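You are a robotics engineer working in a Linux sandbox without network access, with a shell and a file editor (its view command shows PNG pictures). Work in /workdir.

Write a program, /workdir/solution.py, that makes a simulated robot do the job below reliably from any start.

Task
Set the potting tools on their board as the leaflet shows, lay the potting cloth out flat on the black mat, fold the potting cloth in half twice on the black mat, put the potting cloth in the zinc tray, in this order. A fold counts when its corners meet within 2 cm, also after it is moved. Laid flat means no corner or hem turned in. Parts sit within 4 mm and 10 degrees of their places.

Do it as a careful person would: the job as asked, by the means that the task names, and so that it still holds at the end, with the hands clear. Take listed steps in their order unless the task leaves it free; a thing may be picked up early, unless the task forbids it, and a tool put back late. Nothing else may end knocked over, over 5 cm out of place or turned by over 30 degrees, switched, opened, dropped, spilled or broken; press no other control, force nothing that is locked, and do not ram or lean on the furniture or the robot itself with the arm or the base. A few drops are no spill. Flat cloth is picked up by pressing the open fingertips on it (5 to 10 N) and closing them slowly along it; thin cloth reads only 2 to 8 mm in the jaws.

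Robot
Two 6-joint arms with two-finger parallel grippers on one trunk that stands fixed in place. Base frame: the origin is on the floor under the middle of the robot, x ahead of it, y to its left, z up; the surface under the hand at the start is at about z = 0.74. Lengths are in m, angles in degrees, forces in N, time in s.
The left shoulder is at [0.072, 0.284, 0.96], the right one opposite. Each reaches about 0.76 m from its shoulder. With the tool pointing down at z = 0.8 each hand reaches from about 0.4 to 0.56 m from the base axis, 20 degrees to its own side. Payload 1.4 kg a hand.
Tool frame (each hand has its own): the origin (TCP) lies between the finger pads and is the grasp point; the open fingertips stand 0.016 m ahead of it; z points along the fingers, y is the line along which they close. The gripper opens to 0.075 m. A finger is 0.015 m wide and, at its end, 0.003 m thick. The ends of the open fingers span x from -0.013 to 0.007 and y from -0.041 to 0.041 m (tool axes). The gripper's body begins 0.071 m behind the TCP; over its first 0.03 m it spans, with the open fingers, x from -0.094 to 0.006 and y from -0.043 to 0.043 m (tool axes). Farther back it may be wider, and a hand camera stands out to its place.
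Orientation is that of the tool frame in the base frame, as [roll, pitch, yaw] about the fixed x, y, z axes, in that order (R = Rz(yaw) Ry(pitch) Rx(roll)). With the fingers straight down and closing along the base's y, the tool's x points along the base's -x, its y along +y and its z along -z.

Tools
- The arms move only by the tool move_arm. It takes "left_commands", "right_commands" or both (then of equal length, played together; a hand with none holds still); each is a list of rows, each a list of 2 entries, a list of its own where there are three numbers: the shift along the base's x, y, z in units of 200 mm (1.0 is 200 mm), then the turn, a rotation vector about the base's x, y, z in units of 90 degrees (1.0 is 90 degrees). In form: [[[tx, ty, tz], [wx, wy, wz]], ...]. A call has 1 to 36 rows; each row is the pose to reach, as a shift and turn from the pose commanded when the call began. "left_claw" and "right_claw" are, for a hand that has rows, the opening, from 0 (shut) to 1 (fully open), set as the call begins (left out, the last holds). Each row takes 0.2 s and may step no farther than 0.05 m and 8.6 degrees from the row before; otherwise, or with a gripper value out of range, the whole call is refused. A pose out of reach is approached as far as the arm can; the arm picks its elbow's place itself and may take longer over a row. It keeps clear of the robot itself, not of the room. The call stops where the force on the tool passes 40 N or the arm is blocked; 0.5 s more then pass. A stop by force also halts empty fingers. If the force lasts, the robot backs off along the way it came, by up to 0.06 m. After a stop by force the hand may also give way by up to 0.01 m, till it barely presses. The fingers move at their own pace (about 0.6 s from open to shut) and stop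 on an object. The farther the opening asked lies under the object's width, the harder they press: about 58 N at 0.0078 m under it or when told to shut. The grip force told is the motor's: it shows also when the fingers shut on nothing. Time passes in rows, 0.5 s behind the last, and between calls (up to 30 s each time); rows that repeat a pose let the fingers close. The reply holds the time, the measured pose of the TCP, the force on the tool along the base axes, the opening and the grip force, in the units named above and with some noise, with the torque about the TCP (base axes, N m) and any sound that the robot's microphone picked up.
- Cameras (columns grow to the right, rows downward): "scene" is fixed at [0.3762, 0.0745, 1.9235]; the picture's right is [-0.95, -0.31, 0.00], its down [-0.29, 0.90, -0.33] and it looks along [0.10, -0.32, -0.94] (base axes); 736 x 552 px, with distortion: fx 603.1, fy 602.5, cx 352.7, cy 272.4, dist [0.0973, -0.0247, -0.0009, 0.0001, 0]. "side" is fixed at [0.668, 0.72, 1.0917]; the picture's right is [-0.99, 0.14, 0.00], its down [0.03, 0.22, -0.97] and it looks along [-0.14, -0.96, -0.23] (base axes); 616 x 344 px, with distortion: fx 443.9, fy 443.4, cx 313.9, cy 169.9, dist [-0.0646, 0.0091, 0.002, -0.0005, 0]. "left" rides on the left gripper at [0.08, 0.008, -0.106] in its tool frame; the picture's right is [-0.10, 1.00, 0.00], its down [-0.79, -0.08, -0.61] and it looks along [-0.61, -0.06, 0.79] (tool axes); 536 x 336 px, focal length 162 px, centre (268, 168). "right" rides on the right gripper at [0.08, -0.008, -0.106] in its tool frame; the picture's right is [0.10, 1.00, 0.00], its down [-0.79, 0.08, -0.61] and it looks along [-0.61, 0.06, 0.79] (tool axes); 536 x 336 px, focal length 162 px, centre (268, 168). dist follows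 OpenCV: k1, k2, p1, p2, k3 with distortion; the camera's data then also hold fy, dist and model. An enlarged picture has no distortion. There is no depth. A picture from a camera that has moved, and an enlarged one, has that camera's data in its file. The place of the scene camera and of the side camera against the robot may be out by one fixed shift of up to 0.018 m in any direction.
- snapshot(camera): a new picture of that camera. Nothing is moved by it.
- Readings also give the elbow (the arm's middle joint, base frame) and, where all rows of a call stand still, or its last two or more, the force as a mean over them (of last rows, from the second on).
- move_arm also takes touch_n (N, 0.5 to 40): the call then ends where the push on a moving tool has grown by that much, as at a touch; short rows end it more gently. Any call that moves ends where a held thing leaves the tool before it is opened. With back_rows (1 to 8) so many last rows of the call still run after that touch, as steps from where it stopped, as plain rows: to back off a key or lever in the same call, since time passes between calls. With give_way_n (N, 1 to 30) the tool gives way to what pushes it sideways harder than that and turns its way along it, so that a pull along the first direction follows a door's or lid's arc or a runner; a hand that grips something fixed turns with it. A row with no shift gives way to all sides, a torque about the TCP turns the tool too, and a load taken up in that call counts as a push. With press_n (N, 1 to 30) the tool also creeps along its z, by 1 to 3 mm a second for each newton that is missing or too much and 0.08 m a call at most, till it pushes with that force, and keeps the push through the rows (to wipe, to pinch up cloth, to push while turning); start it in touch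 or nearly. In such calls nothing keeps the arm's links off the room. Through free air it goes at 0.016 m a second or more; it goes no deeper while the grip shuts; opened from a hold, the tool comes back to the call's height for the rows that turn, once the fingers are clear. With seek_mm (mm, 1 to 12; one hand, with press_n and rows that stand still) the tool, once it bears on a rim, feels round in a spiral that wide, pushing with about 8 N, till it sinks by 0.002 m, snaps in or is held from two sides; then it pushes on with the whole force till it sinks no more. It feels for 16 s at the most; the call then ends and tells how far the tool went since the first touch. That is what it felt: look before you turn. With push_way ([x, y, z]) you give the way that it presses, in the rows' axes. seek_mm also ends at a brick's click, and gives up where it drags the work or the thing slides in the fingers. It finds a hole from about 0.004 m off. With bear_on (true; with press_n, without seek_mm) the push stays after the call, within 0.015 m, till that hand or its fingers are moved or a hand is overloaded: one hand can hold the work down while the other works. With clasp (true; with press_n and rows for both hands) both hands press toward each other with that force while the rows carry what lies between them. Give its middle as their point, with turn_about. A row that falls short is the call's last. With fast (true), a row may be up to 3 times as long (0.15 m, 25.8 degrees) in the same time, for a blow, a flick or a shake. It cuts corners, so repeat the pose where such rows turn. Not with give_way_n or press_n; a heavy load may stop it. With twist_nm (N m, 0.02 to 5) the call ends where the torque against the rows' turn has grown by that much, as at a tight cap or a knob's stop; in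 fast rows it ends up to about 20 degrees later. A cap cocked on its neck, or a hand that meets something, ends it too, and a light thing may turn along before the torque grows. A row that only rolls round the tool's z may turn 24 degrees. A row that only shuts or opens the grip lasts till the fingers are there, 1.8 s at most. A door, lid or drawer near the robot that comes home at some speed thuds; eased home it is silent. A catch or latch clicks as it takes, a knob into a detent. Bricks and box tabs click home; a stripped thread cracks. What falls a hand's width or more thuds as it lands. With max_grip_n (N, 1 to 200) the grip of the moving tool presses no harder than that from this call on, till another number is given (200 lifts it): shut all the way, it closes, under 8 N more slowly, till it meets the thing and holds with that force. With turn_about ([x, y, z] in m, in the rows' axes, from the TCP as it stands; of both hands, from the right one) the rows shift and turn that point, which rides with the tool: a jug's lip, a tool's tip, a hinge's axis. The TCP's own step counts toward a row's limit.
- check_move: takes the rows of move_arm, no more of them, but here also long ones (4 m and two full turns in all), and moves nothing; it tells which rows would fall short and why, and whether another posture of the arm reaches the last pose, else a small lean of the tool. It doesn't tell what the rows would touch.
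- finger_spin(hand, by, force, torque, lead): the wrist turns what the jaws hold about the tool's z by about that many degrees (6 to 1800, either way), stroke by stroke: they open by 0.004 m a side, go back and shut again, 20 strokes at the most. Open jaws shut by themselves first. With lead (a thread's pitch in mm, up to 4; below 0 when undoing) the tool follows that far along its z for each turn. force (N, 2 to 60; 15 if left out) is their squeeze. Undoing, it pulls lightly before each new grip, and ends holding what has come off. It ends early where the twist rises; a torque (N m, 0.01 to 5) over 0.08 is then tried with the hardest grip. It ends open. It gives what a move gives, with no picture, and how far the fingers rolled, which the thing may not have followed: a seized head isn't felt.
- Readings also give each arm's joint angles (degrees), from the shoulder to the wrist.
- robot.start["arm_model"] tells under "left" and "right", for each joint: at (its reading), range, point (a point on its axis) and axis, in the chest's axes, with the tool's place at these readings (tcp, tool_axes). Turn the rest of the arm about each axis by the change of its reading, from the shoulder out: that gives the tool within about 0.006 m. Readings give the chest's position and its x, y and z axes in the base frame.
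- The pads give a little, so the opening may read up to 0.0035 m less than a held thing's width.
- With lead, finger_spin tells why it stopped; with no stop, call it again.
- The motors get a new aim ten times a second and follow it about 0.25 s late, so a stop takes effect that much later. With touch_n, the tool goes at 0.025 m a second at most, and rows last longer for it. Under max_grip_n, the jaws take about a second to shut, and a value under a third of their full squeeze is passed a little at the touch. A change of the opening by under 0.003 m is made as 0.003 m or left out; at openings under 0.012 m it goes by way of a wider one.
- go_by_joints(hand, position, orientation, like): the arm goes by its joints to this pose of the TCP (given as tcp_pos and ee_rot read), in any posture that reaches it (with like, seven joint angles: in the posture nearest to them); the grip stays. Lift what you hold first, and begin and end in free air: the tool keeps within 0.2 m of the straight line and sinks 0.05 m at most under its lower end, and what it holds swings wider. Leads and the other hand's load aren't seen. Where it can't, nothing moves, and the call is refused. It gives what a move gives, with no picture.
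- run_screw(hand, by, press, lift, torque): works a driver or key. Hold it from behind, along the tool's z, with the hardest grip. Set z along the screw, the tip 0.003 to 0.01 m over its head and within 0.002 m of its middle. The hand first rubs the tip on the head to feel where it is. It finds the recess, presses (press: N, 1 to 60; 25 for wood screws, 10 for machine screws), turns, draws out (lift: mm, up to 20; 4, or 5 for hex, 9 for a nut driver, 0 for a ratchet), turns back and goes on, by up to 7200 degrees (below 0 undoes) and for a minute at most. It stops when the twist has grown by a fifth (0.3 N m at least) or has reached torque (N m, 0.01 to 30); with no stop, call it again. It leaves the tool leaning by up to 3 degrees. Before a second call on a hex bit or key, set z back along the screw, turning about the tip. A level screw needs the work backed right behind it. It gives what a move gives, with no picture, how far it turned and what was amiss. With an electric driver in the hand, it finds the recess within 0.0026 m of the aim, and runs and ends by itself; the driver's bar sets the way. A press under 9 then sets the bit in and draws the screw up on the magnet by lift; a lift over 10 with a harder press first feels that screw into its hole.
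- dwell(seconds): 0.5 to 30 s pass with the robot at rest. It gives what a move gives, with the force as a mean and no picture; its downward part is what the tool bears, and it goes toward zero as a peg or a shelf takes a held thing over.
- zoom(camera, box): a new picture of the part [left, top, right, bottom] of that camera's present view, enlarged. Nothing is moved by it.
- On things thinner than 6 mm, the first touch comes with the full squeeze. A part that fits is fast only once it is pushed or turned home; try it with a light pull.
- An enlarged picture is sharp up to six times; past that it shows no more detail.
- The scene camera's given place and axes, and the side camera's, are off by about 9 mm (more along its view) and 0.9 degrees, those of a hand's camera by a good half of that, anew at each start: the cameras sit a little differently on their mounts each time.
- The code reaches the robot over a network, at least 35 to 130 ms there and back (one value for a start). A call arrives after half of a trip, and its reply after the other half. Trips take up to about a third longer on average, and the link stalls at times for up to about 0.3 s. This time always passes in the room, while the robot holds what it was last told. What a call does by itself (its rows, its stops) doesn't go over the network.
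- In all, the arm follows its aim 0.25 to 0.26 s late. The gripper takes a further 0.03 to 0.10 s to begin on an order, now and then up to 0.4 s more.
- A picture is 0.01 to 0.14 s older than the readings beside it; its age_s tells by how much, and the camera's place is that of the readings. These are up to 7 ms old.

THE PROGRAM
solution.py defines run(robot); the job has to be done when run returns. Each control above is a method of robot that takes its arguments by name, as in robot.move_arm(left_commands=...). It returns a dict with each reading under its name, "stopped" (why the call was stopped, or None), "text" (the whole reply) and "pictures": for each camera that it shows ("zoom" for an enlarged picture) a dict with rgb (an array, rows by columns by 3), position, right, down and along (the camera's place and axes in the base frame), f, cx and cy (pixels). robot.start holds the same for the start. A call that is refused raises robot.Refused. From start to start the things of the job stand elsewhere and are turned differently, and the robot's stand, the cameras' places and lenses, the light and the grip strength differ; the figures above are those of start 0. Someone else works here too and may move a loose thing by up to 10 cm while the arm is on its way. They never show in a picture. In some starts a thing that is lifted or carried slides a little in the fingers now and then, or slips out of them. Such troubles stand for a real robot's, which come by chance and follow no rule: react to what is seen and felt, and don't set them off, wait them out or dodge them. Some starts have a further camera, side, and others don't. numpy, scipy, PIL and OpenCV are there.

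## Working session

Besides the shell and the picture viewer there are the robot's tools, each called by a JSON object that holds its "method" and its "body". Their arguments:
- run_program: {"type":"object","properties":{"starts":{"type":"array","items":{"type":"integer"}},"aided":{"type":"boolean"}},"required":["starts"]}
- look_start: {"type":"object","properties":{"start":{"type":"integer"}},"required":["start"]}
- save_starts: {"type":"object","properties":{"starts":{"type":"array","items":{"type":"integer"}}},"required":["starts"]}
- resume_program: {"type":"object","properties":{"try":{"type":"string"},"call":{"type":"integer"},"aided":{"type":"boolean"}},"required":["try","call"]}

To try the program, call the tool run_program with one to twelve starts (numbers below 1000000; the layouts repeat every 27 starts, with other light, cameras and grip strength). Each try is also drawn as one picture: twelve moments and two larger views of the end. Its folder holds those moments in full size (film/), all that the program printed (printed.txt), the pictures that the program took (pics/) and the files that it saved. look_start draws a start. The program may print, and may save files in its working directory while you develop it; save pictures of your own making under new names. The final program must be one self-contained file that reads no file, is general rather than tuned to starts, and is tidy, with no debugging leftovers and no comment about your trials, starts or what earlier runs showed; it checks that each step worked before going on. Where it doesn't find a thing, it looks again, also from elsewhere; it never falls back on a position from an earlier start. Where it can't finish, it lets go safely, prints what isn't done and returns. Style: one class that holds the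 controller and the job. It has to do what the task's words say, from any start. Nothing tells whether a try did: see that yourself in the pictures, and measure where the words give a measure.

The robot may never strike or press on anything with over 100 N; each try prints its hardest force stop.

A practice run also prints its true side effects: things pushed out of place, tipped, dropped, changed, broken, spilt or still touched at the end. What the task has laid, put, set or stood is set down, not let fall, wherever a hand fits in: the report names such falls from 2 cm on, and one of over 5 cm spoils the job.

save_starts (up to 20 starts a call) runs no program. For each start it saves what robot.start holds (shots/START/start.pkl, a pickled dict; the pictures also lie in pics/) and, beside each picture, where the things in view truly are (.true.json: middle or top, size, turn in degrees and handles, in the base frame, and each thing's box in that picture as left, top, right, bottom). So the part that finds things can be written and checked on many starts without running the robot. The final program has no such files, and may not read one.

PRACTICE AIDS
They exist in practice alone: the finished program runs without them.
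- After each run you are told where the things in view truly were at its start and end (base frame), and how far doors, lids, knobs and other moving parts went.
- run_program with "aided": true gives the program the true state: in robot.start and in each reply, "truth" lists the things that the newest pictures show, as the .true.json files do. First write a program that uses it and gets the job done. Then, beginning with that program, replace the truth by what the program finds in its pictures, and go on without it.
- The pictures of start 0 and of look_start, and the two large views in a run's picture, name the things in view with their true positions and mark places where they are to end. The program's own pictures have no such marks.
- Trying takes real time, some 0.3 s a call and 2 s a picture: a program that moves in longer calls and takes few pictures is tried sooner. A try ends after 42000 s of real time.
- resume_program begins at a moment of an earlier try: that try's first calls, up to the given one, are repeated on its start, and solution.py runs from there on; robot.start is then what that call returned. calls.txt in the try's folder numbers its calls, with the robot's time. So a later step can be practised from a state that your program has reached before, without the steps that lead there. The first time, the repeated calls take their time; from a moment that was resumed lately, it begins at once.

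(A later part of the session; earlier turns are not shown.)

```bash
cd /workdir && cat src/k_items.py
```

```text
    # ------------------------------------------------------------ finding the potting tools

    def floor_under(self, points):
        inside = [distance_to(solid(T, (*half, 1.0)), points) < 0 for T, half in ((self.board, BOARD_HALF), (self.tray, TRAY_HALF))]
        return np.select(inside, [BOARD_Z, TRAY_Z], MAT_Z - 0.001)

    def hidden_by_items(self, cam, skip=None):
        mask = cam.covered.astype(np.uint8)
        for item in KIT:
            if item is not skip and item.name in self.poses:
                for part in item.parts:
                    paint_hull(mask, cam, apply(self.poses[item.name], part.points))
        return cv2.dilate(mask, np.ones((5, 5), np.uint8))

    def fit_board(self, cam, board, spread, reaches, about=np.eye(4)):
        """Fits the board's pose to a picture; the spread is of its turn and shift about a place on it."""
        hidden = self.hidden_by_items(cam)

        def moved(v):
            return nudged(board @ about, v) @ inverse(about)

        fit = fit_outlines(lambda v: [(cam, moved(v), lambda: board_edges(cam, moved(v)), hidden)], spread, reaches, tolerance=1.3)
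        fit.pose = moved(fit.v)
        return fit

    def track_furniture(self, cam):
        """Follows the board and the tray in a scene picture, in case they were moved."""
        level = [1e-5, 1e-5, 0.03, 0.01, 0.01, 1e-5]
        fit = self.fit_board(cam, self.board, level, (6, 3, 2))
        if fit.share < 0.6:
            board = find_board(cam)[0]
            fit = fit if board is None else max(fit, self.fit_board(cam, board, level, (6, 3, 2)), key=lambda f: f.good)
        log('   board share %.2f' % fit.share, np.round((fit.pose - self.board)[:2, 3] * 1e3, 1))  # DEV
        self.board = fit.pose
        self.poses.update({item.name: self.board @ item.seat for item in KIT if item.name in self.seated})
        tray, score = find_tray(cam, self.tray)
        log('   tray score %.2f' % score, np.round((tray - self.tray)[:2, 3] * 1e3, 1))  # DEV
        self.tray = tray

    def map_ground(self, cam):
        """Maps how far each place round the mat lies from anything but bare mat or table, and boxes the heaped cloth."""
        grid = box_grid(self.mat[:2, 3], (0.6, 0.6), 0.01, MAT_Z)
        pixels = project(cam, grid).reshape(121, 121, 2)
        on_mat = (distance_to(solid(self.mat, (*MAT_HALF + 0.01, 1.0)), grid) < 0).reshape(121, 121)
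        bare = np.maximum(sample(likeness(cam, "mat"), pixels) * on_mat, sample(likeness(cam, "table"), pixels)) > 0.4
        bare = ndimage.binary_closing(bare) & ((self.floor_under(grid) < MAT_Z) & (apply(inverse(self.table_frame()), grid)[:, 0] < 0.27)).reshape(121, 121)
        self.ground = NS(origin=grid[0, :2], room=ndimage.distance_transform_edt(bare) * 0.01)
        view, self.heap = self.look_at_cloth(), []
        if view is not None:
            middle, size, angle = cv2.minAreaRect(view.outline.astype(np.float32))
            self.heap = [solid(flat_pose(*middle, MAT_Z, math.radians(angle)), (*np.maximum(np.array(size) / 2 - inset, 0), height), 0.04)
                         for inset, height in ((0.04, 0.04), (0.07, 0.075))]

    def search_area(self, middle):
        """An enlarged scene picture round a place, without the look-alikes on leaflet and tags, and the places in it."""
        places = box_grid(middle, (0.2, 0.2), 0.004)
        places[:, 2] = self.floor_under(places)
        cam = self.zoom_on("scene", box_corners([*middle, TABLE_Z + 0.06], [0.21, 0.21, 0.06]))
        mask, leaflet = cam.covered.astype(np.uint8), self.furniture()["leaflet"][0]
        paint_hull(mask, cam, apply(leaflet.T, box_corners([0, 0, 0], leaflet.half * [0.3, 0.9, 0.8])))
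        for y in TAGS.values():
            paint_hull(mask, cam, apply(self.board, box_corners([TAG_X, y, 0], [*TAG_HALF + 0.002, 0])))
        rim = np.min([distance_to(s, places) for s in self.furniture()["tray"]], 0)
        return cover(cam, mask), places[(np.abs(apply(inverse(self.table_frame()), places)[:, 0] - 0.1) < 0.35) & (rim > 0.013)]

    def locate(self, item, areas):
        """Seeks an item where it last was, else all over the table; areas holds the pictures taken so far."""
        def area(middle):
            key = tuple(middle[:2].round(3))
            areas[key] = areas.get(key) or self.search_area(middle[:2])
            return areas[key]

        seen = item.name in self.poses
        known = self.poses.pop(item.name, pose(self.poses.get("squeeze bottle", self.tray)[:3, :3], self.tray[:3, 3]))
        first = {TRAY_Z: self.tray, BOARD_Z: self.board}.get(float(self.floor_under(known[:3, 3])), known)[:3, 3]
        best = seek_item(area(first)[0], item, box_grid(known[:2, 3], (0.008, 0.008), 0.004, known[2, 3]), known) if seen else None
        if best: log('   stay', item.name, '%.2f' % best.quality, np.round((best.pose - known)[:3, 3] * 1e3), round(math.degrees(wrap(heading(best.pose[:, 0]) - heading(known[:, 0])))), dev_miss(self, item, best.pose))  # DEV
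        if best is None or best.quality < (0.3 if item.name in self.seated else 0.47):
            tiles = apply(self.table_frame(), box_grid((0.1, 0), (0.15, 0.72), 0.33))
            taken = [s for name, parts in self.item_solids().items() for s in parts if name in areas["found"] | self.seated]
            taken += [solid(P, (0, 0, 1), 0.02) for name, P in self.decoys if name == item.name]
            for middle in [first, *sorted(tiles, key=lambda p: norm(p - known[:3, 3]))]:
                cam, places = area(middle)
                free = np.min([distance_to(s, places) for s in taken] + [np.ones(len(places))], 0) > 0.006
                fit = seek_item(cam, item, places[free] + item.rest * UP, known)
                log('   seek', item.name, fit and '%.2f %.2f' % (fit.quality, fit.share), dev_miss(self, item, fit and fit.pose))  # DEV
                best = fit if fit and (best is None or fit.quality > best.quality) else best
                if best and best.quality > 0.56:
                    break
            if best is None or best.quality < 0.42:
                self.decoys = [d for d in self.decoys if d[0] != item.name]
                return
        self.poses[item.name] = best.pose
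        areas["found"].add(item.name)

    def review(self):
        """Looks over the whole table: board, tray, free ground, and which items are in their seats."""
        self.park()
        cam = self.picture("scene")
        self.track_furniture(cam)
        areas = {"found": set()}
        for item in sorted(KIT, key=lambda item: {"grey": 0, "pale": 2}.get(item.parts[0].colour, 1)):
            self.locate(item, areas)
            shift, twist = pose_change(self.board @ item.seat, self.poses.get(item.name, self.tray))
            if norm(shift) < (0.007 if item.name in self.seated else 0.003) and norm(twist) < 0.14:
                self.seated.add(item.name)
                self.poses[item.name] = self.board @ item.seat
            else:
                self.seated.discard(item.name)
        self.map_ground(cam)

    def look_at_item(self, hand, item):
        """An item's pose as a hand's camera sees it near where it is expected, or None."""
        P = self.poses[item.name]
        for reach in (0.005, 0.014):
            cam = self.zoom_on(hand, apply(P, item.bulk)[:, None] + box_corners([0, 0, 0], 3 * reach + 0.003))
            fit = spot_item(cam, item, P, [0.004, 0.004, 0.002 if item.upright else 9 * reach, reach, reach, 0.002])
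            log('   look', hand, '%.2f %.2f' % (fit.quality, fit.share), np.round((fit.pose - P)[:3, 3] * 1e3, 1), dev_miss(self, item, fit.pose)); dev_pic(self, 'look', cam, item, fit.pose)  # DEV
            if fit.quality > (0.45 if item.parts[0].colour == "pale" else 0.34):
                return flat_pose(*fit.pose[:3, 3], heading(fit.pose[:, 0]))
        return None

    def look_in_hand(self, hand, item, grasp):
        """The tool's pose in the frame of the item that it holds, which may have slid in the fingers."""
        T = self.where(hand)
        P, closing = T @ inverse(grasp), unit(T[:3, 1] * [1, 1, 0])
        cam = develop(self.zoom_on(hand, apply(P, item.bulk)[:, None] + box_corners([0, 0, 0], 0.014)), self.gains[hand])
        axes = np.array([np.cross(closing, UP), closing, UP]).T
        fit = spot_item(cam, squashed(item, grasp[:3, 1], self.gap(hand)), P, [0.005, 0.07, 0.008, 0.003, 0.0007, 0.005], axes)
        log('   in hand %.2f %.2f' % (fit.quality, fit.share), np.round(pose_change(P, fit.pose) @ axes * [[1e3], [57.3]], 1).tolist(), dev_miss(self, item, fit.pose)); dev_pic(self, 'held', cam, item, fit.pose)  # DEV
        self.poses[item.name] = fit.pose if fit.quality > 0.36 else P
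        return inverse(self.poses[item.name]) @ T

    def look_at_seat(self, hand, item):
        """The pose of an item's seat as a hand's camera sees it, or None if the board is not where it was."""
        cam = self.picture(hand)
        fit = self.fit_board(cam, self.board, [0.008, 0.008, 0.015, 0.005, 0.005, 0.003], (10, 6, 3, 2), item.seat)
        log('   seat %.2f %d' % (fit.share, fit.good), np.round(fit.v * np.repeat([57.3, 1e3], 3), 1), 'sd', np.round(np.sqrt(np.diag(fit.covariance))[3:] * 1e3, 1)); dev_pic(self, 'board', cam, item, fit.pose)  # DEV
        return fit.pose @ item.seat if fit.share > 0.45 else None

    def sits_well(self, hand, item):
        """Whether a hand's camera shows an item in its seat."""
        seat = self.look_at_seat(hand, item)
        if seat is None:
            return False
        cam = self.zoom_on(hand, apply(seat, item.bulk)[:, None] + box_corners([0, 0, 0], 0.015))
        fit = spot_item(cam, item, seat, [0.02, 0.02, 0.002 if item.upright else 0.03, 0.004, 0.004, 0.0015])
        miss = pose_change(seat, fit.pose)
        log('   sits %.2f %.2f' % (fit.quality, fit.share), np.round(miss @ seat[:3, :3] * [[1e3], [57.3]], 1).tolist(), dev_seat(self, item)); dev_pic(self, 'sits', cam, item, fit.pose)  # DEV
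        return fit.quality > 0.36 and norm(miss[0, :2]) < 0.005 and miss[0, 2] < 0.004 and norm(miss[1]) < 0.12

    # ------------------------------------------------------------ planning a tool's way

    def eased(self, hand, T, most=0.42):
        """Tool poses that lean outward, about the TCP, as little as brings them well within reach."""
        out = T[:, :3, 3] - SHOULDER[hand]
        axes = np.cross(out, UP) / np.linalg.norm(out[:, :2], axis=1, keepdims=True)
        options = np.tile(T, (5, 1, 1, 1))
        for option, lean in zip(options, np.linspace(0, most, 5)):
            option[:, :3, :3] = Rotation.from_rotvec(lean * axes).as_matrix() @ T[:, :3, :3]
        ease = np.minimum(self.angles_for(hand, options)[1], 0.2) - 0.02 * np.arange(5)[:, None]
        return options[ease.argmax(0), np.arange(len(T))]

    def hover_over(self, hand, T):
        """Where a hand waits before it goes down to tool poses."""
        return self.eased(hand, (pose(p=0.05 * UP) @ T @ STAND_OFF).reshape(-1, 4, 4)).reshape(T.shape)

    def access_cost(self, hand, item, places, grasps):
        """What it costs a hand to come to an item and to leave it, for item poses that stand on one level."""
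        T, floor = places @ grasps, self.floor_under(places[0, :3, 3])
        lifted = self.eased(hand, pose(p=0.04 * UP) @ T, item.sway)
        stations = np.concatenate([T, T @ blend(np.eye(4), STAND_OFF, 0.5), T @ STAND_OFF, self.hover_over(hand, T), lifted])
        slack, room = self.pose_quality(hand, stations, item.opening, (item.name, "table", OTHER[hand], "board" * int(floor == BOARD_Z)))
        body = hand_balls(item.opening)
        body = body[body[:, 2] < -0.025]
        slack, room = slack.reshape(5, -1).min(0), room.reshape(5, -1).min(0)
        room = np.minimum(room, (placed(T, body[:, :3])[..., 2] - body[:, 3]).min(1) - floor - 0.004)
        reach = np.linalg.norm(T[:, :2, 3] - SHOULDER[hand][:2], axis=1)
        return ((1.5 if item.upright else 5) * (1 + T[:, 2, 2]) + 4 * np.maximum(reach - 0.5, 0) + 5 * np.maximum(0.25 - slack, 0)
                + 100 * np.maximum(0.02 - room, 0) + 50 * ((slack < 0.03) | (room < 0.001)))

    def best_tilts(self, hand, item, P, grasps, dislike=12):
        """For each grasp, the cost of access to an item's pose, and that pose rolled as suits the hand best."""
        cost = self.access_cost(hand, item, np.repeat(P @ item.tilts, len(grasps), 0), np.tile(grasps, (len(item.tilts), 1, 1)))
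        cost = cost.reshape(-1, len(grasps)) + dislike * item.tilts[:, 2, 1, None] ** 2
        return cost.min(0), P @ item.tilts[cost.argmin(0)]

    def plan_lift(self, hand, item, A, B, grasp):
        """Tool poses that swing an item from over one pose to over another, round or over what stands between; and their cost."""
        out = np.array([A, B])[:, :2, 3] - SHOULDER[hand][:2]
        bearing, radius = np.arctan2(out[:, 1], out[:, 0]), np.linalg.norm(out, axis=1)
        spin = np.diff(bearing + wrap(np.array([heading((P @ grasp)[:, 1]) for P in (A, B)]) - math.pi / 2 - bearing))[0]
        s = np.pad(np.linspace(0, 1, 2 + int(max(norm(out[1] - out[0]) / 0.035, abs(spin) / 0.2))), 3, "edge")
        turns = np.array([pose(turn(spin * x * UP)) @ blend(A, pose(turn(-spin * UP)) @ B, x) for x in s])

        def tools(steps, detours):
            P, at = turns[steps], np.interp(s[steps], (0, 1), bearing)
            xy = SHOULDER[hand][:2] + ((np.interp(s[steps], (0, 1), radius) + detours[:, 0]) * [np.cos(at), np.sin(at)]).T
            P[:, :3, 3] = lift_to(xy, LIFT_Z + item.rest + detours[:, 1])
            return self.eased(hand, P @ grasp, item.sway), np.linalg.norm(xy[:, None] - SHOULDER[hand][:2] - out, axis=2).min(1)

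        for detours in (DETOURS[:1], DETOURS):
            T, from_end = tools(np.repeat(np.arange(len(s)), len(detours)), np.tile(detours, (len(s), 1)))
            slack, room = self.pose_quality(hand, T, item.width, (item.name, OTHER[hand]), balls_at(apply(inverse(grasp), item.bulk), 0.002))
            wanted = np.minimum(0.004 + 0.3 * from_end, 0.018)
            costs = (np.maximum(0.15 - slack, 0) + 60 * np.maximum(wanted - room, 0) + 50 * (room < 0.4 * wanted)).reshape(len(s), -1)
            if costs.sum() < 0.1:
                break
        route, cost = cheapest_route(costs + detours[:, 1], detours)
        chosen = ndimage.gaussian_filter1d(detours[route], 0.6, axis=0)
        chosen[[0, -1]] = 0
        moves = np.r_[True, (np.abs(np.diff(np.column_stack([s, chosen]), axis=0)) > 1e-3).any(1)]
        return list(tools(np.nonzero(moves)[0], chosen[moves])[0]), cost

    def relay_places(self, item):
        """Poses in which an item can be set down on free ground, and their costs."""
        spots = lift_to(self.ground.origin + 0.01 * np.argwhere(self.ground.room[::3, ::3] > 0.035) * 3, MAT_Z + item.rest)
        spots = spots[np.max([np.linalg.norm(spots - SHOULDER[h], axis=1) for h in HANDS], 0) < 0.72]
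        S = level_poses(spots, np.radians(np.arange(0, 360, 20)))
        room = map_value(self.ground, self.ground.room, placed(S, item.bulk[::3])).min(1, initial=1)
        return S[room > 0.015], 25 * np.maximum(0.06 - room[room > 0.015], 0)

    def easiest_grasps(self, hand, S, grasps, ends, costs):
        """For each of the poses, which grasp looks easiest between there and its end pose, and a rough cost of that."""
        best = np.argsort(costs)[:14]
        T = S[:, None] @ grasps[best]
        q, slack = self.angles_for(hand, T)
        slack = np.minimum(slack, self.angles_for(hand, pose(p=0.08 * UP) @ T)[1])
        swing = np.abs(q - self.angles_for(hand, ends[best] @ grasps[best])[0]) @ [0.5, 0.3, 0.3, 0.1, 0.3, 0.15]
        cost = costs[best] + swing + 5 * np.maximum(0.25 - slack, 0) + 50 * (slack < 0.03)
        return best[cost.argmin(1)], cost.min(1)

    def plan_move(self, item, holder=None, grasp=None, relay_cost=2.0):
        """The best next move of an item: into its seat, or to a place from where it can be brought there; or None."""
        P, seat = self.poses[item.name], self.board @ item.seat
        grasps = item.grasps if holder is None else grasp[None]
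        takes = {h: self.best_tilts(h, item, P, grasps) for h in HANDS} if holder is None else {holder: (np.zeros(1), P[None])}
        gives = {h: self.best_tilts(h, item, seat, item.grasps, 50) for h in HANDS}
        moves = []

        def consider(hand, k, target, cost, final):
            if cost < min([m.cost for m in moves] + [50]):
                way, more = self.plan_lift(hand, item, takes[hand][1][k], target, grasps[k])
                moves.append(NS(hand=hand, grasp=grasps[k], start=takes[hand][1][k], target=target, way=way, final=final, cost=cost + more))

        for hand, (cost, _) in takes.items():
            more, ends = gives[hand] if holder is None else self.best_tilts(hand, item, seat, grasps, 50)
            for k in np.argsort(cost + more)[:8]:
                consider(hand, k, ends[k], (cost + more)[k], True)
        S, ground = self.relay_places(item)
        pairs = [(a, b) for a in takes for b in HANDS if len(S) and takes[a][0].min() + gives[b][0].min() + relay_cost < min([m.cost for m in moves] + [50])]
        for first, second in pairs:
            (i, a), (k, b) = (self.easiest_grasps(first, S, grasps, *takes[first][::-1]), self.easiest_grasps(second, S, item.grasps, *gives[second][::-1]))
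            order = np.argsort(a + b + ground)
            order = order[np.sort(np.unique(S[order, :2, 3].round(3), axis=0, return_index=True)[1])][:60]
            cost = (relay_cost + ground[order] + takes[first][0][i[order]] + gives[second][0][k[order]]
                    + self.access_cost(first, item, S[order], grasps[i[order]]) + self.access_cost(second, item, S[order], item.grasps[k[order]]))
            for c, n in sorted(zip(cost, order))[:6]:
                if c < min([m.cost for m in moves] + [50]):
                    consider(first, i[n], S[n], c + self.plan_lift(second, item, S[n], gives[second][1][k[n]], item.grasps[k[n]])[1], False)
        return min((m for m in moves if m.cost < 50), key=lambda m: m.cost, default=None)

    # ------------------------------------------------------------ moving a tool

    def holds(self, hand, item):
        return abs(self.gap(hand) - item.width + 0.003) < 0.008

    def back_off(self, hand, T):
        """Draws the open hand back from a tool pose and up."""
        return self.follow({hand: [T @ STAND_OFF, self.hover_over(hand, T)]}, 0.03, still=0)

    def feel_floor(self, hand, item, T):
        """Touches the ground beside a flat item; gives the tool pose put right in height, or None if a finger stands on something."""
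        P = self.poses[item.name]
        clear = item.rest - GRIP_DEPTH if self.floor_under(P[:3, 3]) < P[2, 3] - 0.006 else 0.0005
        for depth in (clear + 0.007, clear + 0.014):
            self.follow({hand: [shifted(T, -depth * UP)]}, 0.008, free=False)
            sunk = T[2, 3] - self.where(hand)[2, 3]
            if sunk < depth - 0.003:
                break
        log('   floor %.1f of %.1f' % (sunk * 1e3, depth * 1e3), self.reading[hand + '_ft_force'])  # DEV
        return shifted(T, (clear - sunk) * UP) if sunk > clear - 0.008 else None

    def pick_item(self, item, move):
        """Looks at an item from close by and grips it; gives the tool's pose in the item's frame, or None."""
        hand, tilt = move.hand, inverse(self.poses[item.name]) @ move.start
        T = move.start @ move.grasp
        self.travel(hand, self.hover_over(hand, T), item.opening, still=0)
        for _ in range(3):
            self.follow({hand: [T @ STAND_OFF]}, 0.03, still=3)
            P = self.look_at_item(hand, item)
            if P is None or self.access_cost(hand, item, (P @ tilt)[None], move.grasp[None])[0] > 50:
                self.follow({hand: [self.hover_over(hand, T)]}, 0.03, still=0)
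                if P is None:
                    self.decoys.append((item.name, self.poses.pop(item.name)))
                else:
                    self.poses[item.name] = P
                return None
            change, self.poses[item.name] = pose_change(self.poses[item.name], P), P
            T = P @ tilt @ move.grasp
            if norm(change[0]) < 0.012 and norm(change[1]) < 0.1:
                break
        near = T @ pose(p=-(0.035 if item.upright else 0.02) * UP)
        stopped = self.follow({hand: [near]}, 0.02)
        self.settle(hand, near, 0.0015, 2)
        goal = None if stopped else T if item.upright else self.feel_floor(hand, item, T)
        if goal is not None and not self.follow({hand: [goal]}, 0.01):
            self.settle(hand, goal, 0.002 if item.upright else 0.0012, 2)
            reached = self.where(hand)
            self.work_jaws([hand], 0, 2, max_grip_n=item.force)
            log('   grip', hand, self.gap(hand), np.round(pose_change(goal, reached) @ T[:3, :3] * [[1e3], [57.3]], 1).tolist())  # DEV
            if self.holds(hand, item):
                return move.grasp @ pose(p=(inverse(goal) @ reached)[:3, 3] * [1, 0, 1])
        self.work_jaws([hand], item.opening)
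        self.back_off(hand, T)
        return None

    def lower_item(self, hand, item, T):
        """Lowers the held item until it rests; tells whether it came down as far as this tool pose."""
        above = shifted(T, (0.018 if item.upright else 0.012) * UP)
        self.follow({hand: [above]}, 0.015)
        self.settle(hand, above, 0.0012, 5)
        log('   above', np.round(pose_change(above, self.where(hand)) * [[1e3], [57.3]], 1).tolist())  # DEV
        self.follow({hand: [shifted(T, -0.005 * UP)]}, 0.007, free=False, still=2)
        log('   down', np.round(pose_change(T, self.where(hand)) * [[1e3], [57.3]], 1).tolist(), self.reading[hand + '_ft_force'])  # DEV
        left = self.where(hand)[:3, 3] - T[:3, 3]
        return left[2] < 0.0055 if item.upright else left[2] < 0.0025 or (left[2] < 0.007 and norm(left[:2]) < 0.0025)

    def deliver(self, item, move, grasp):
        """Carries the held item where the move takes it and sets it down there; False if it is lost on the way."""
        hand = move.hand
        for _ in range(3):
            for way, step, still in (move.way[:1], 0.015, 1), (move.way[1:], 0.04, 4):
                if self.holds(hand, item):
                    self.follow({hand: way}, step, still=still)
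                    self.poses[item.name] = self.where(hand) @ inverse(grasp)
            if not self.holds(hand, item):
                log('   LOST', self.gap(hand))  # DEV
                self.follow({hand: [shifted(self.where(hand), 0.06 * UP)]}, 0.03, still=0)
                return False
            for _ in range(3):
                grasp = self.look_in_hand(hand, item, grasp)
                seat = self.look_at_seat(hand, item) if move.final else None
                if move.final and seat is None:
                    break
                target = seat @ inverse(self.board @ item.seat) @ move.target if move.final else move.target
                T = target @ grasp
                if self.lower_item(hand, item, T) or not move.final:
                    self.release(hand, item, target, T, move.final)
                    return True
                self.follow({hand: [shifted(T, 0.025 * UP)]}, 0.015, still=3)
            self.track_furniture(self.picture("scene"))
            move = self.plan_move(item, hand, grasp) or move
        self.lower_item(hand, item, move.target @ grasp)
        self.release(hand, item, move.target, move.target @ grasp, move.final)
        return True

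    def release(self, hand, item, target, T, final):
        self.work_jaws([hand], item.opening)
        self.poses[item.name] = flat_pose(*target[:3, 3], heading(target[:, 0]))
        self.follow({hand: [T @ pose(p=-0.02 * UP)]}, 0.01, still=0)
        self.follow({hand: [T @ STAND_OFF]}, 0.025, still=3 * final)
        if final and self.sits_well(hand, item):
            self.seated.add(item.name)
        self.follow({hand: [self.hover_over(hand, T)]}, 0.03, still=0)

    def set_tools(self):
        """Brings each item into its seat, by way of a place on the table where no one hand reaches both."""
        tries, relays, item = dict.fromkeys([i.name for i in KIT], 0), 0, None
        while True:
            if item is None:
                self.review()
                item = next((i for i in KIT if i.name not in self.seated and tries[i.name] < 9), None)
                if item is None:
                    return len(self.seated) == len(KIT)
            tries[item.name] += 1
            move = self.plan_move(item, relay_cost=2.0 + 2 * relays) if item.name in self.poses else None
            log('MOVE', item.name, move and dev_move(move), 't %.0f' % self.reading['clock'])  # DEV
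            self.park([h for h in HANDS if move is None or h != move.hand])
            grasp = move and self.pick_item(item, move)
            relayed = grasp is not None and self.deliver(item, move, grasp) and not move.final
            if move and move.final: log('=====', item.name, item.name in self.seated, dev_seat(self, item))  # DEV
            item, relays = (item, relays + 1) if relayed else (None, 0)
```

```bash
cd /workdir && cat exp/devhead.py exp/clib.py exp/ilib.py exp/i1.py exp/d2.py exp/e5.py; cat mock.py; cat fm.py; cat dev.py
```

```text
import pickle, time, glob, os
from PIL import Image
np.set_printoptions(precision=3, suppress=True, linewidth=200)
LOG = open('dev.txt', 'w')
def log(*a):
    print(*a, file=LOG); LOG.flush()
def slim(cam):
    return {k: v for k, v in vars(cam).items() if k not in ('image', 'tones', 'maps')}
def things(r):
    return {t['name']: t for t in r['truth']}
class Counted:
    def __init__(s, robot):
        s._r = robot; s.start = robot.start; s.Refused = robot.Refused; s.n = 0; s.real = {}; s.truth = {t['name']: t for t in robot.start.get('truth', [])}
    def __getattr__(s, k):
        f = getattr(s._r, k)
        def g(**a):
            s.n += 1
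            t0 = time.time(); r = f(**a); key = k + ('P' if 'press_n' in a else ''); s.real[key] = s.real.get(key, 0) + time.time() - t0
            if r.get('truth'): s.truth.update({t['name']: t for t in r['truth']})
            if r.get('stopped'): log('   [stop]', s.n, r['stopped'][:70])
            return r
        return g
def ck_key(r): return 'ck_%.1f_%.3f_%.3f' % (r['clock'], r['left_tcp_pos'][0], r['right_tcp_pos'][1])
def checkpoint(j, name=''):
    j.reading = j.robot.dwell(seconds=0.5)
    d = {k: v for k, v in vars(j).items() if k not in ('robot', 'reading', 'sightings')}
    d['_n'] = j.robot.n; d['_pos'] = (j.reading['clock'], j.reading['left_tcp_pos'], j.reading['right_tcp_pos'])
    pickle.dump(d, open('ck_%d.pkl' % j.robot.n, 'wb')); log('CHECKPOINT', name, 'call', j.robot.n, 'clock', j.reading['clock'])
def restore(robot):
    r = robot.start; best = None
    for f in sorted(glob.glob('/workdir/runs/*/ck_*.pkl'))[::-1][:400]:
        d = pickle.load(open(f, 'rb')); c, l, rr = d['_pos']
        e = abs(c - r['clock']) * .01 + norm(np.subtract(l, r['left_tcp_pos'])) + norm(np.subtract(rr, r['right_tcp_pos']))
        if best is None or e < best[0]: best = (e, d, f)
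        if e < 3e-4: break
    log('restored', best[2], best[0])
    j = PottingJob.__new__(PottingJob); vars(j).update(best[1]); j.robot = Counted(robot); j.robot.n = j._n; j.reading = r
    j.aim_lost=dict.fromkeys(HANDS,True);vars(j).setdefault('decoys',[])
    if j.band['left'].ndim==1: j.band={h:np.tile(FRICTION_BAND,(2,1)) for h in HANDS}
    return j
def ortho_view(cam, T, half, res):
    xs = np.arange(-half, half, res) + res / 2
    X, Y = np.meshgrid(xs, xs[::-1]); return sample(cam.rgb, project(cam, apply(T, np.stack([X, Y, 0 * X], -1))))
def box_round(cam, P, margin=8):
    u = project(cam, P); lo = u.min(0) - margin; hi = u.max(0) + margin; h, w = cam.rgb.shape[:2]
    return [max(0, lo[0]), max(0, lo[1]), min(w, hi[0]), min(h, hi[1])]
FRAMES = []
def frame(im, label=''):
    im = np.ascontiguousarray(im); cv2.putText(im, str(label), (4, 16), 0, .55, (255, 255, 0), 1)
    Image.fromarray(im).save('f_%03d.png' % len(FRAMES)); FRAMES.append(label)
def draw_view(v,truth=None):
    im=np.ascontiguousarray(v.rgb[::-1]);H=im.shape[0]
    def px(p): q=(np.asarray(p)[:2]-v.origin)/PLAN_STEP;return int(q[0]),int(H-1-q[1])
    for c in v.corners:
        col=(0,255,0) if c.own>.5 else (255,128,0) if c.own>.1 else (0,128,255)
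        for s in c.sides: cv2.line(im,px(c.tip),px(c.tip+.02*s),col,1)
    if truth is not None:
        for k,p in enumerate(truth): cv2.putText(im,str(k),px(p),0,.5,(0,255,255))
    for p in getattr(v,'marks',[]): cv2.circle(im,px(p),3,(255,0,255),-1)
    return im[60:-60,60:-60]
def true_corners(j): return np.array(j.robot.truth['potting cloth']['own_corners'])
def top(j,label=''):
    if not hasattr(j,'backdrop'): j.backdrop=None
    v=j.look_at_cloth();t=j.robot.truth['potting cloth'];C=true_corners(j)
    frame(draw_view(v,C),'%s %.2f %.2f'%(label,t['lies_open'],v.share))
    log(label,'corners',np.round(C*1e3).astype(int).tolist(),t['lies_open'],t['top_z'],'t %.0f'%j.reading['clock'],'n',j.robot.n)
    return v,C
def side(j,label='',name='side',box=None):
    frame(j.picture(name,box).rgb,label)
    log(label,'corners',np.round(true_corners(j)*1e3).astype(int).tolist(),'tips',j.tip('left'),j.tip('right'),j.gap('left'),j.gap('right'))
def side_zoom(j,label,p,half=.08):
    c=camera_of(j.robot.snapshot(camera='side')['pictures']['side']);side(j,label,'side',box_round(c,box_corners(p,half),0))
def hem_pinch(j,h,tip,u,n,gap=.035,inset=.006,end=.009):
    for k in range(3):
        p=tip+u*(gap/2+end)+n*(inset+.003*k)
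        T,c=j.pinch_pose(h,p,heading(u),gap,.1);ok=j.pinch(h,T,gap)
        log(h,'pinch cost %.1f'%c,'lean',round(np.degrees(np.arccos(-T[2,2]))),ok,j.gap(h),(j.pressed-apply(T,FINGERTIP))*1e3,(j.shut-apply(T,FINGERTIP))*1e3,(j.tip(h)-j.shut)*1e3)
        frame(j.picture(h,[188,90,348,190]).rgb,'lift')
        if ok: return True
        j.work_jaws([h],gap)
def dev_hang(j):
    j.robot.snapshot(camera='left');log('   hang',np.round(true_corners(j)*1e3).astype(int).tolist(),j.tip('left'),j.tip('right'))
def dev_end(j): pass
def tray_things(j):
    T=j.robot.truth;d={}
    for n,t in T.items():
        if 'size' in t and any(k in n for k in ('bottle','blower','tub','spool')): d[n]=[solid(pose(p=t['centre']),(0,0,t['size'][2]/2),t['size'][0]/2)]
        elif 'mini' in n: d[n]=[solid(flat_pose(*t['centre'],math.radians(t['yaw'])),np.array(t['size'])/2)]
    return d
def keep_view(j,v,k):
    pickle.dump(dict(origin=v.origin,tones=v.tones.astype(np.float16),unk=v.unk,rgb=v.rgb,truth=j.robot.truth['potting cloth']),open('v_%s.pkl'%k,'wb'))
def times(j): log('real',{k:round(v) for k,v in j.robot.real.items()},'cpu %.0f'%time.process_time())
def near_view(j,p,label,half=.07):
    v=j.look_at_cloth('scene',np.asarray(p)[:2],half);frame(cv2.resize(v.rgb[::-1],None,fx=2,fy=2),label);return v
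def nearest_hand(j,p,along,gap):
    o={h:j.pinch_pose(h,p[:2],along,gap) for h in HANDS};h=min(o,key=lambda h:o[h][1]+norm(p[:2]-SHOULDER[h][:2]));return h,o[h][0],o[h][1]
def misfit(j):
    C=true_corners(j);d={(a,b):round(norm(C[a]-C[b])*1e3) for a,b in itertools.combinations(range(4),2)};return {k:v for k,v in d.items() if v<90}
def sidepic(j,label,p,half=.2):
    if 'side' in j.gains:
        c=camera_of(j.robot.snapshot(camera='side')['pictures']['side']);frame(cv2.resize(j.picture('side',box_round(c,box_corners(p,half),0)).rgb,None,fx=.8,fy=.8),label)
def crease_fold(j,pts,along,L,ends,way,gap=.035,drag=.04,swing=0):
    axes={}
    for h,p in pts.items():
        T,c=j.pinch_pose(h,p,along,gap,.05);log(h,'cost',c);j.travel(h,shifted(T,.06*UP),gap,still=0)
        ok=j.pinch(h,T,gap);axes[h]=T[:3,:3]
        if not ok: return
    j.carry({h:[np.r_[p,MAT_Z+L+.035]] for h,p in pts.items()},free=False)
    mid=np.r_[np.mean(list(pts.values()),0),MAT_Z+L/2];sidepic(j,'hang',mid);dev_hang(j)
    R=turn([0,0,swing])
    log('lay',j.carry({h:j.lay_route(ends[h],way,L,drag) for h in pts},{h:[R@axes[h]]*5 for h in pts},free=False));sidepic(j,'laid',mid);dev_hang(j)
    j.let_go(list(pts),gap);j.park();v,C=top(j,'fold');log(misfit(j));sidepic(j,'free',mid)
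    return v,C
NAMES={'air blower':'air blower','squeeze bottle':'squeeze bottle','twine spool':'twine spool','powder tub':'sealed powder tub','white fork':'white mini fork','purple dibber':'purple mini dibber','blue brush':'blue mini brush','yellow rake':'yellow mini rake','red spade':'red mini spade'}
def true_item(it,t):
    x=t[NAMES[it.name]];T=flat_pose(*x['centre'],math.radians(x['yaw']))
    return shifted(T,[0,0,it.rest-x['size'][2]/2]) if it.upright else flat_pose(*x['centre'][:2],x['foot_top_z'][0]+.009,math.radians(x['yaw']))@pose(p=[.039-x['size'][0]/2,0,0])
def dev_miss(j,it,P):
    t=getattr(j.robot,'truth',{})
    if P is None or NAMES[it.name] not in t: return ''
    T=true_item(it,t);return 'err %s %.0f tilt %s'%(np.round((P-T)[:3,3]*1e3).astype(int),math.degrees(wrap(heading(P[:,0])-heading(T[:,0]))),t[NAMES[it.name]].get('tilt'))
def dev_seat(j,it):
    t=getattr(j.robot,'truth',{})
    if 'tool board' not in t or NAMES[it.name] not in t: return ''
    b=t['tool board'];M=inverse(flat_pose(*b['centre'][:2],BOARD_Z,math.radians(b['yaw']))@it.seat)@true_item(it,t)
    return 'TRUE %s %.0f tilt %s'%(np.round(M[:3,3]*1e3,1),math.degrees(heading(M[:,0])),t[NAMES[it.name]].get('tilt'))
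def dev_move(m): return '%s %s cost %.1f lean %.0f h %.3f to %s'%(m.hand,'seat' if m.final else 'relay',m.cost,math.degrees(math.asin(-m.grasp[2,0])),max(T[2,3] for T in m.way),m.target[:2,3].round(2))
PICS=[]
def dev_pic(j,kind,cam,it,P):
    if not getattr(j,'keep',0): return
    d=slim(cam);d['rgb']=cv2.imencode('.png',cam.rgb)[1];d['covered']=np.packbits(cam.covered)
    pickle.dump(dict(kind=kind,cam=d,item=it.name,P=P,truth=dict(j.robot.truth),board=j.board,poses=dict(j.poses),gains=j.gains,tools={h:j.where(h) for h in HANDS}),open('p_%03d_%s.pkl'%(len(PICS),kind),'wb'));PICS.append(kind)
def run(robot):
    j=PottingJob(Counted(robot));j.keep=1
    j.park(); j.survey(); m=j.calibrate(); log('calib %.1f'%m.max(), 'tips',np.abs(j.tip_miss).max().round(2)); checkpoint(j)
    for it in KIT:
        ok=j.seat_item(it);log('=====',it.name,ok,dev_seat(j,it),'t %.0f'%j.reading['clock'])
        if it is KIT[3]: j.park();checkpoint(j)
    j.park();checkpoint(j);j.picture('scene')
    for it in KIT: log('END',it.name,dev_seat(j,it))
    times(j)
def run(robot):
    j=PottingJob(Counted(robot))
    j.park(); j.survey(); m=j.calibrate(); j.dev_things=tray_things(j); log('calib',m.max()); checkpoint(j)
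    rng=np.random.default_rng(0);trailing=None;fails=0
    for k in range(6):
        v=j.look_at_cloth();t=j.robot.truth['potting cloth'];keep_view(j,v,k)
        done=t['lies_open']>.96 and sum(c.own>.5 for c in v.corners)>=4
        g=None if done or k==5 else j.choose_grips(v,trailing,rng,.05+.15*fails)
        if g: v.marks=[x.point for x in g.values()]
        frame(draw_view(v,true_corners(j)),'%d %.2f %.2f'%(k,t['lies_open'],v.share))
        log('ROUND',k,t['lies_open'],np.round(true_corners(j)*1e3).astype(int).tolist(),'t %.0f'%j.reading['clock'])
        if done or k==5: break
        trailing=j.spread_once(v,g) if g else None
        fails=fails+1 if trailing is None else 0
        j.park();checkpoint(j)
    times(j)
def run(robot):
    j=restore(robot);v,C=top(j,'0');C=C[:,:2]
    p=j.fold_first(C.mean(0),heading(C[3]-C[0]+C[2]-C[1]));j.park();v,C=top(j,'1');log(misfit(j));checkpoint(j)
    if p:
        (c,(a,b),ang)=cv2.minAreaRect((v.outline*1000).astype(np.float32));u=direction(math.radians(ang+(90 if a>b else 0)));log(c,a,b,ang)
        p=j.fold_second(np.array(c)/1000,u,min(a,b)/1000);j.park();v,C=top(j,'2');log(misfit(j));sidepic(j,'pack',np.r_[v.middle,MAT_Z],.12)
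    checkpoint(j);times(j)
# kinematic stand-in for the robot: catches crashes and infeasible plans offline
exec(open('/workdir/dev.py').read())
import time
def log(*a):
    if VERB: print(*a)
VERB=True
def dev_hang(j): pass
def dev_end(j): pass
def TT(t,z=None):
    c=t.get('centre',t.get('top'));return flat_pose(c[0],c[1],c[2] if z is None else z,math.radians(t['yaw']))
def layout(i):
    t={}
    for k in (i%27+27,i%27):
        if k<40: t.update(truth(k))
    for f in glob.glob('/workdir/tmp/truth_%d.pkl'%(i%27)): t={**pickle.load(open(f,'rb')),**t}
    return t
class Mock:
    class Refused(Exception): pass
    def __init__(s,i):
        s.start=start(i);s.cmd={h:read_pose(s.start,h) for h in HANDS};s.gap={h:.075 for h in HANDS};s.clock=0;s.tex=None;s.width=.002;s.maxspan=9;s.calls=0;s.stuck={};s.far=0
    def read(s):
        r={'stopped':None,'clock':s.clock,'text':''};P={h:s.stuck.get(h,s.cmd[h]).copy() for h in HANDS}
        d=apply(P['left'],FINGERTIP)-apply(P['right'],FINGERTIP)
        if max(s.gap.values())<.005 and norm(d)>s.maxspan and P['left'][2,3]>1:
            for h in HANDS: P[h][:3,3]-=SIDE[h]*unit(d)*(norm(d)-s.maxspan)*.25
        for h in HANDS:
            r[h+'_tcp_pos']=P[h][:3,3].tolist();r[h+'_ee_rot']=Rotation.from_matrix(P[h][:3,:3]).as_euler('xyz',degrees=True).tolist();r[h+'_finger_gap']=s.gap[h];r[h+'_ft_force']=[0,0,0];r[h+'_grip_force']=0;r[h+'_joint angles']=[0]*7
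        return r
    def move_arm(s,**k):
        s.calls+=1
        for h in HANDS:
            rows=k.get(h+'_commands')
            if rows is None: continue
            assert 1<=len(rows)<=36;A=s.cmd[h];last=A;m=3 if k.get('fast') else 1
            for t,w in rows:
                T=pose(turn(np.array(w)*math.pi/2)@A[:3,:3],A[:3,3]+np.array(t)*.2);S=inverse(last)@T
                assert norm(S[:3,3])<=.05*m and norm(turn_of(S))<=math.radians(8.6)*m,('row too long',norm(S[:3,3]),norm(turn_of(S)));last=T
                s.far+=solve_arm(h,T)[1]<-.05 and h not in s.stuck
            s.cmd[h]=last;n=len(rows)
            if 'press_n' in k and h not in s.stuck:
                s.stuck[h]=last;s.cmd[h]=shifted(last,(k['press_n']+3)*give(h,solve_arm(h,last)[0])[1])
            elif 'press_n' not in k: s.stuck.pop(h,0)
            if h+'_claw' in k: s.gap[h]=max(s.width,k[h+'_claw']*.075)
        s.clock+=.2*n+.6;return s.read()
    def go_by_joints(s,hand,position,orientation,like=None):
        s.cmd[hand]=pose(Rotation.from_euler('xyz',orientation,degrees=True).as_matrix(),position);s.stuck.pop(hand,0);s.clock+=1;return s.read()
    def dwell(s,seconds): s.clock+=seconds;return s.read()
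    def cam(s,name,box=None):
        p=dict(s.start['pictures'][name]);h,w=p['rgb'].shape[:2]
        if name in HANDS:
            T=s.cmd[name]@MOUNT[name];p.update(position=T[:3,3],right=T[:3,0],down=T[:3,1],along=T[:3,2])
        if box is not None:
            assert box[2]>box[0] and box[3]>box[1] and box[0]>=0 and box[1]>=0 and box[2]<=w and box[3]<=h,box
            k=min(736/(box[2]-box[0]),736/(box[3]-box[1]));w,h=int(k*(box[2]-box[0])),int(k*(box[3]-box[1]))
            p.update(f=p['f']*k,fy=p.get('fy',p['f'])*k,cx=(p['cx']-box[0])*k,cy=(p['cy']-box[1])*k,dist=None)
        c=camera_of(p);P=on_plane(c,np.stack(np.meshgrid(np.arange(w),np.arange(h)),-1),MAT_Z)
        p['rgb']=sample(s.tex,(P[...,:2]-s.org)/.001);return p
    def snapshot(s,camera): return {'pictures':{camera:s.cam(camera)}}
    def zoom(s,camera,box): return {'pictures':{'zoom':s.cam(camera,box)}}
def mock_job(i):
    r=Mock(i);j=PottingJob(r);t=layout(i)
    j.band={h:np.zeros((2,6)) for h in HANDS};j.learn_friction=lambda *a:0;j.calibrated=True;j.scene_pose=j.scene.T;j.gains={k:np.ones(3) for k in j.gains}
    j.park()
    j.mat=TT(t['black mat'],MAT_Z);j.board=TT(t['tool board'],BOARD_Z);j.tray=TT(t['zinc tray'],TRAY_Z)
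    return j,t
def board_talls(j):
    return {n:[solid(j.board@pose(p=[x,y,h/2-.01]),(0,0,h/2),r)] for n,x,y,r,h in (('blower',.041,.136,.025,.112),('bottle',-.043,.136,.021,.126),('spool',.041,.066,.019,.05),('tub',-.043,.066,.025,.047))}
def paint(j,rgb=None,mask=None,shift=(0,0),yaw=0):
    r=j.robot;r.org=j.mat[:2,3]-.6;G=lift_to(plan_points(j.mat[:2,3],.6),MAT_Z);tex=np.zeros(G.shape,np.uint8);tex[:]=TABLE_GREEN
    tex[(np.abs(apply(inverse(j.mat),G)[...,:2])<MAT_HALF).all(2)]=(75,73,75)
    if rgb is not None:
        px=(apply(inverse(flat_pose(*(j.mat[:2,3]+shift),0,yaw)),G)[...,:2])/.001+len(rgb)/2
        m=sample(mask,px)>.5;tex[m]=sample(rgb,px)[m]
    r.tex=tex
def saved_cloth(f):
    rgb=np.array(Image.open(f).convert('RGB'))[::-1].copy();c=NS(rgb=rgb);develop(c,colour_gain(rgb))
    unk=np.zeros((600,600),bool);unk[:,:62]=1
    unk|=cv2.dilate(cv2.morphologyEx(((c.tones[...,0]>.24)&(c.tones[...,2]<4.75)).astype(np.uint8),cv2.MORPH_OPEN,np.ones((25,25),np.uint8)),np.ones((9,9),np.uint8))>0
    return np.clip(c.image,0,255).astype(np.uint8),cloth_view(np.zeros(2),c.tones,unk).mask
import sys,glob,os
from tools_m import montage
d=sorted(glob.glob('/workdir/runs/*'));k=os.path.basename(d[-1])[:3] if len(sys.argv)<4 else sys.argv[3]
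ds=[x for x in d if os.path.basename(x).startswith(k)]
cols=int(sys.argv[1]) if len(sys.argv)>1 else 3; sc=float(sys.argv[2]) if len(sys.argv)>2 else .7
F=[];L=[]
for x in ds:
    print('==',x[14:]);print(open(x+'/dev.txt').read()[-(9000//len(ds)):])
    f=sorted(glob.glob(x+'/f_*.png'));F+=f;L+=['\n\n'+x[18:]]*len(f)
print(len(F),'frames')
if F: montage(F,'/workdir/tmp/m.png',cols,sc,L)
import json,glob,sys,os,pickle
from PIL import Image
_src=''.join(open(f).read() for f in sorted(glob.glob('/workdir/src/[a-y]_*.py')));open('/workdir/tmp/_all.py','w').write(_src);exec(compile(_src,'/workdir/tmp/_all.py','exec'))
from tr import *
from tools_m import montage
np.set_printoptions(precision=4,suppress=True,linewidth=160)
def load(png):
    d=json.load(open(png[:-4]+'.json')); d['rgb']=np.array(Image.open(png).convert('RGB')); return camera_of(d)
def save(name,im): Image.fromarray(np.asarray(im).astype(np.uint8)).save(name)
def ortho(cam,T,x0,x1,y0,y1,res):
    xs=np.arange(x0,x1,res)+res/2; ys=np.arange(y1,y0,-res)-res/2
    X,Y=np.meshgrid(xs,ys); return sample(cam.rgb,project(cam,apply(T,np.stack([X,Y,0*X],-1))))

def last(n=1):
    d=sorted(glob.glob('/workdir/runs/*'));k=sorted(set(os.path.basename(x)[:3] for x in d))[-n]
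    return [x for x in d if os.path.basename(x).startswith(k)]
def cam_from(d,gain=None):
    c=NS(**d);develop(c,colour_gain(c.rgb) if gain is None else gain)
    return cover(c,d['covered']) if 'covered' in d else c
def dots(im,px,col=(0,255,255),r=0):
    for u in np.reshape(px,(-1,2)): cv2.circle(im,tuple(np.clip(np.round(u),-9999,9999).astype(int).tolist()),r,col,-1)
def draw_view(rgb,v,truth=None,text=True):
    im=np.ascontiguousarray(rgb[::-1]);H=im.shape[0]
    def px(p): q=(np.asarray(p)[:2]-v.origin)/PLAN_STEP;return int(q[0]),int(H-1-q[1])
    for c in v.corners:
        col=(0,255,0) if c.own>.5 else (255,128,0) if c.own>.1 else (0,128,255)
        for s in c.sides: cv2.line(im,px(c.tip),px(c.tip+.03*s),col,1)
        if text: cv2.putText(im,'%.1f s%.2f %d%d a%d'%(c.own,c.stripes,*c.insets,np.degrees(c.angle)),px(c.tip+[-.05,.006]),0,.42,col if c.own>.1 else (120,220,255),1)
    if truth is not None:
        for k,p in enumerate(truth): cv2.circle(im,px(p),3,(255,0,255),-1)
    return im
```

```bash
cd /workdir && cat t37.py; ls tmp/*.png | head -50; sed -n 1,75p src/f_items.py
```

```text
exec(open('mock.py').read())
ims=[]
for i in range(27):
    t=layout(i);im=np.full((250,330,3),255,np.uint8);px=lambda p:np.round(np.stack([165-np.asarray(p)[...,1]*190,235-np.asarray(p)[...,0]*190],-1)).astype(np.int32)
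    def box(T,h,col): cv2.polylines(im,[px(apply(T,[[a*h[0],b*h[1],0] for a,b in((1,1),(1,-1),(-1,-1),(-1,1))]))],True,col,1)
    box(pose(p=PLATFORM[0]),PLATFORM[1],(128,128,128))
    B=TT(t['tool board']);box(B,BOARD_HALF,(160,80,0))
    for it in KIT[:4]: cv2.circle(im,tuple(px((B@it.seat)[:3,3]).tolist()),4,(255,0,0),-1)
    o=''
    if 'zinc tray' in t: box(TT(t['zinc tray']),TRAY_HALF,(0,0,255))
    if 'black mat' in t:
        M=TT(t['black mat']);box(M,MAT_HALF,(0,0,0))
        for nm,h,s in(('tool board',BOARD_HALF,1),('zinc tray',TRAY_HALF,-1)):
            if nm in t:
                P=apply(TT(t[nm]),box_outline((0,0),h,.005)[0])-M[:3,3];P=P[np.abs(P[:,0])<.2]
                o+=' %.0f'%((.225-(s*P[:,1]).min())*100 if len(P) else -9)
    for h in HANDS: cv2.circle(im,tuple(px(SHOULDER[h]).tolist()),int(.66*190),(200,230,200),1)
    cv2.putText(im,'%d:%s'%(i,o),(4,16),0,.55,(0,0,0));ims.append(im[40:]);ims[-1][:22]=im[:22]
ims+=[ims[0]*0]*(30-27)
save('tmp/m.png',np.vstack([np.hstack(ims[i:i+5]) for i in range(0,30,5)]))
tmp/a.png
tmp/b.png
tmp/m.png
tmp/m0.png
tmp/m1.png
tmp/m2.png


# ---------------------------------------------------------------- the potting tools

def lathed(profile, sides=32):
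    """Corner points of a body turned about z; the profile lists heights and radii in mm."""
    angles = (np.arange(sides) + 0.5) * 2 * math.pi / sides
    return np.array([[r * math.cos(a), r * math.sin(a), z] for z, r in profile for a in angles]) / 1000


def lying(points):
    return points[:, [2, 0, 1]]


def flat_head(outline, thick):
    """Corner points of a tool's head from half of its outline, in mm."""
    return np.array([[x, s * y, z * thick / 2] for x, y in outline for s in (1, -1) for z in (1, -1)]) / 1000


def spout_turned(cam, T):
    """A bottle's pose turned to where its spout shows as a dark line; in doubt it keeps its heading or the opposite one."""
    angles = np.radians(np.arange(0, 360, 3))
    turns = np.array([slid(T, [0, 0, a]) for a in angles])
    middle = project(cam, placed(turns, np.linspace(SPOUT[:6].mean(0), SPOUT[6:].mean(0), 8)[2:] - BOTTLE_GRIP * UP))
    across = np.diff(middle[:, [0, -1]], axis=1)[..., ::-1] * [1, -1]
    across *= 0.0042 * cam.f[0] / norm(apply(T, SPOUT[0] - BOTTLE_GRIP * UP) - cam.T[:3, 3]) / (np.linalg.norm(across, axis=2, keepdims=True) + 1e-9)
    line, *sides = (np.log(sample(cam.image, middle + s * across).mean(2) + 8) for s in (0, 1, -1))
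    scores = ndimage.gaussian_filter1d(np.clip(np.minimum(*sides) - line, 0, 0.8).mean(1), 1.5, mode="wrap")
    return turns[(scores + np.exp(-(np.sin(angles) / 0.1) ** 2) * (0.17 + 0.03 * np.cos(angles))).argmax()]


def head_turned(cam, T):
    """A tool's pose turned end for end if its shaft shows at the other end of the handle."""
    def streaks(P):
        strip = apply(P, box_grid((0.051, 0), (0.008, 0.012), 0.001)).reshape(17, -1, 3)
        return np.abs(np.diff(np.log(sample(cam.image, project(cam, strip)).mean((0, 2)) + 8))).sum()

    return max(T, slid(T, [0, 0, math.pi]), key=streaks)


def kit_item(name, seat, parts, **traits):
    """A thing made of convex (colour, points) parts; the first is the one by which it is found."""
    item = NS(name=name, seat=pose(p=seat), parts=[NS(colour=c, points=p) for c, p in parts], solids=[], **traits)
    points = []
    for part in item.parts:
        low, high = part.points.min(0), part.points.max(0)
        half = (high - low) / 2
        radius = half[:2].min() * item.upright
        item.solids.append(solid(pose(p=low + half), half - [radius, radius, 0], radius))
        lattice = np.array(list(itertools.product(*(np.linspace(a, b, math.ceil((b - a) / 0.02) + 1) for a, b in zip(low, high)))))
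        points.append(lattice - np.maximum(distance_to(item.solids[-1], lattice), 0)[:, None]
                      * np.array([unit((p - low - half) * [1, 1, 0]) for p in lattice]))
    item.bulk = np.concatenate(points)
    return item


def upright(name, well, parts, grip_height, width, force, pointed=lambda cam, T: T):
    """A round thing; its frame lies on its axis, at the height where it is gripped."""
    grasps = [pose(R, 0.003 * R[:, 0]) for yaw in np.radians(np.arange(0, 360, 15))
              for R in (hand_axes(yaw, lean) for lean in np.radians([-26, -14, 0, 12, 24, 33, 42, 52]))]
    parts = [(colour, points - grip_height * UP) for colour, points in parts]
    return kit_item(name, [*well, grip_height - WELL_DEPTH], parts, upright=True, rest=grip_height, width=width, force=force,
                    opening=width + 0.014, sway=0.17, grasps=np.array(grasps), tilts=np.eye(4)[None], pointed=pointed)


def hand_tool(name, tag, head, head_colour="grey+black"):
    """A tool with an eight-sided handle; its frame lies in the middle of that, with x toward its head."""
    grasps = [pose(R, [0.008, 0, -GRIP_DEPTH + abs(R[2, 0]) * 0.006] - R @ FINGERTIP) for yaw in (0, math.pi)
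              for R in (hand_axes(yaw, lean) for lean in np.radians(np.arange(-24, 41, 8)))]
    parts = [("pale" if tag == "white" else tag, lying(lathed([(-39, 7), (-36, 9.74), (36, 9.74), (39, 7)], 8)))]
    parts += [(head_colour, head[0])] + [(None, points) for points in head[1:]]
    tilts = [pose(turn([a, 0, 0]), 0.011 * abs(a) * UP) for a in np.radians([0, -7, 7, -13, 13, -18, 18])]
    return kit_item(name, [SLOT_X, TAGS[tag] + 0.001, 0.009 - SLOT_DEPTH], parts, upright=False, rest=0.009, width=0.018, force=25,
                    opening=0.029, sway=0.42, grasps=np.array(grasps), tilts=np.array(tilts), pointed=head_turned)
```

View /workdir/start0/pics/000_scene.png

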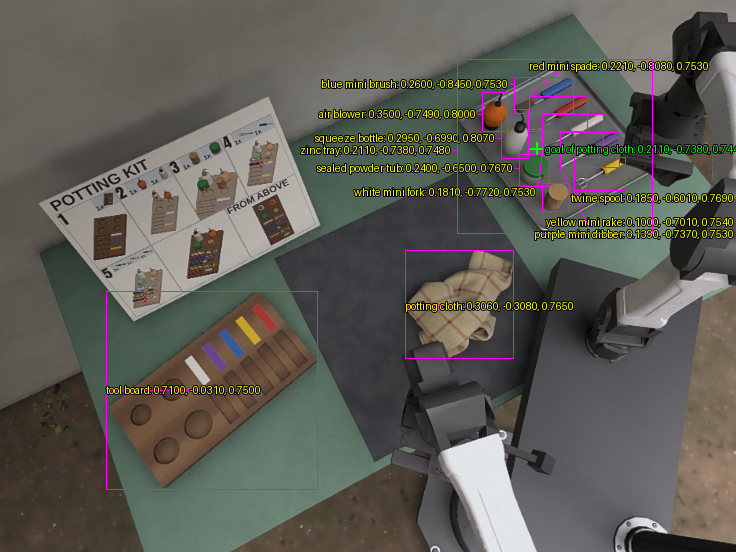

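```bash
cd /workdir && python t37.py
```

```text
(no output)
```

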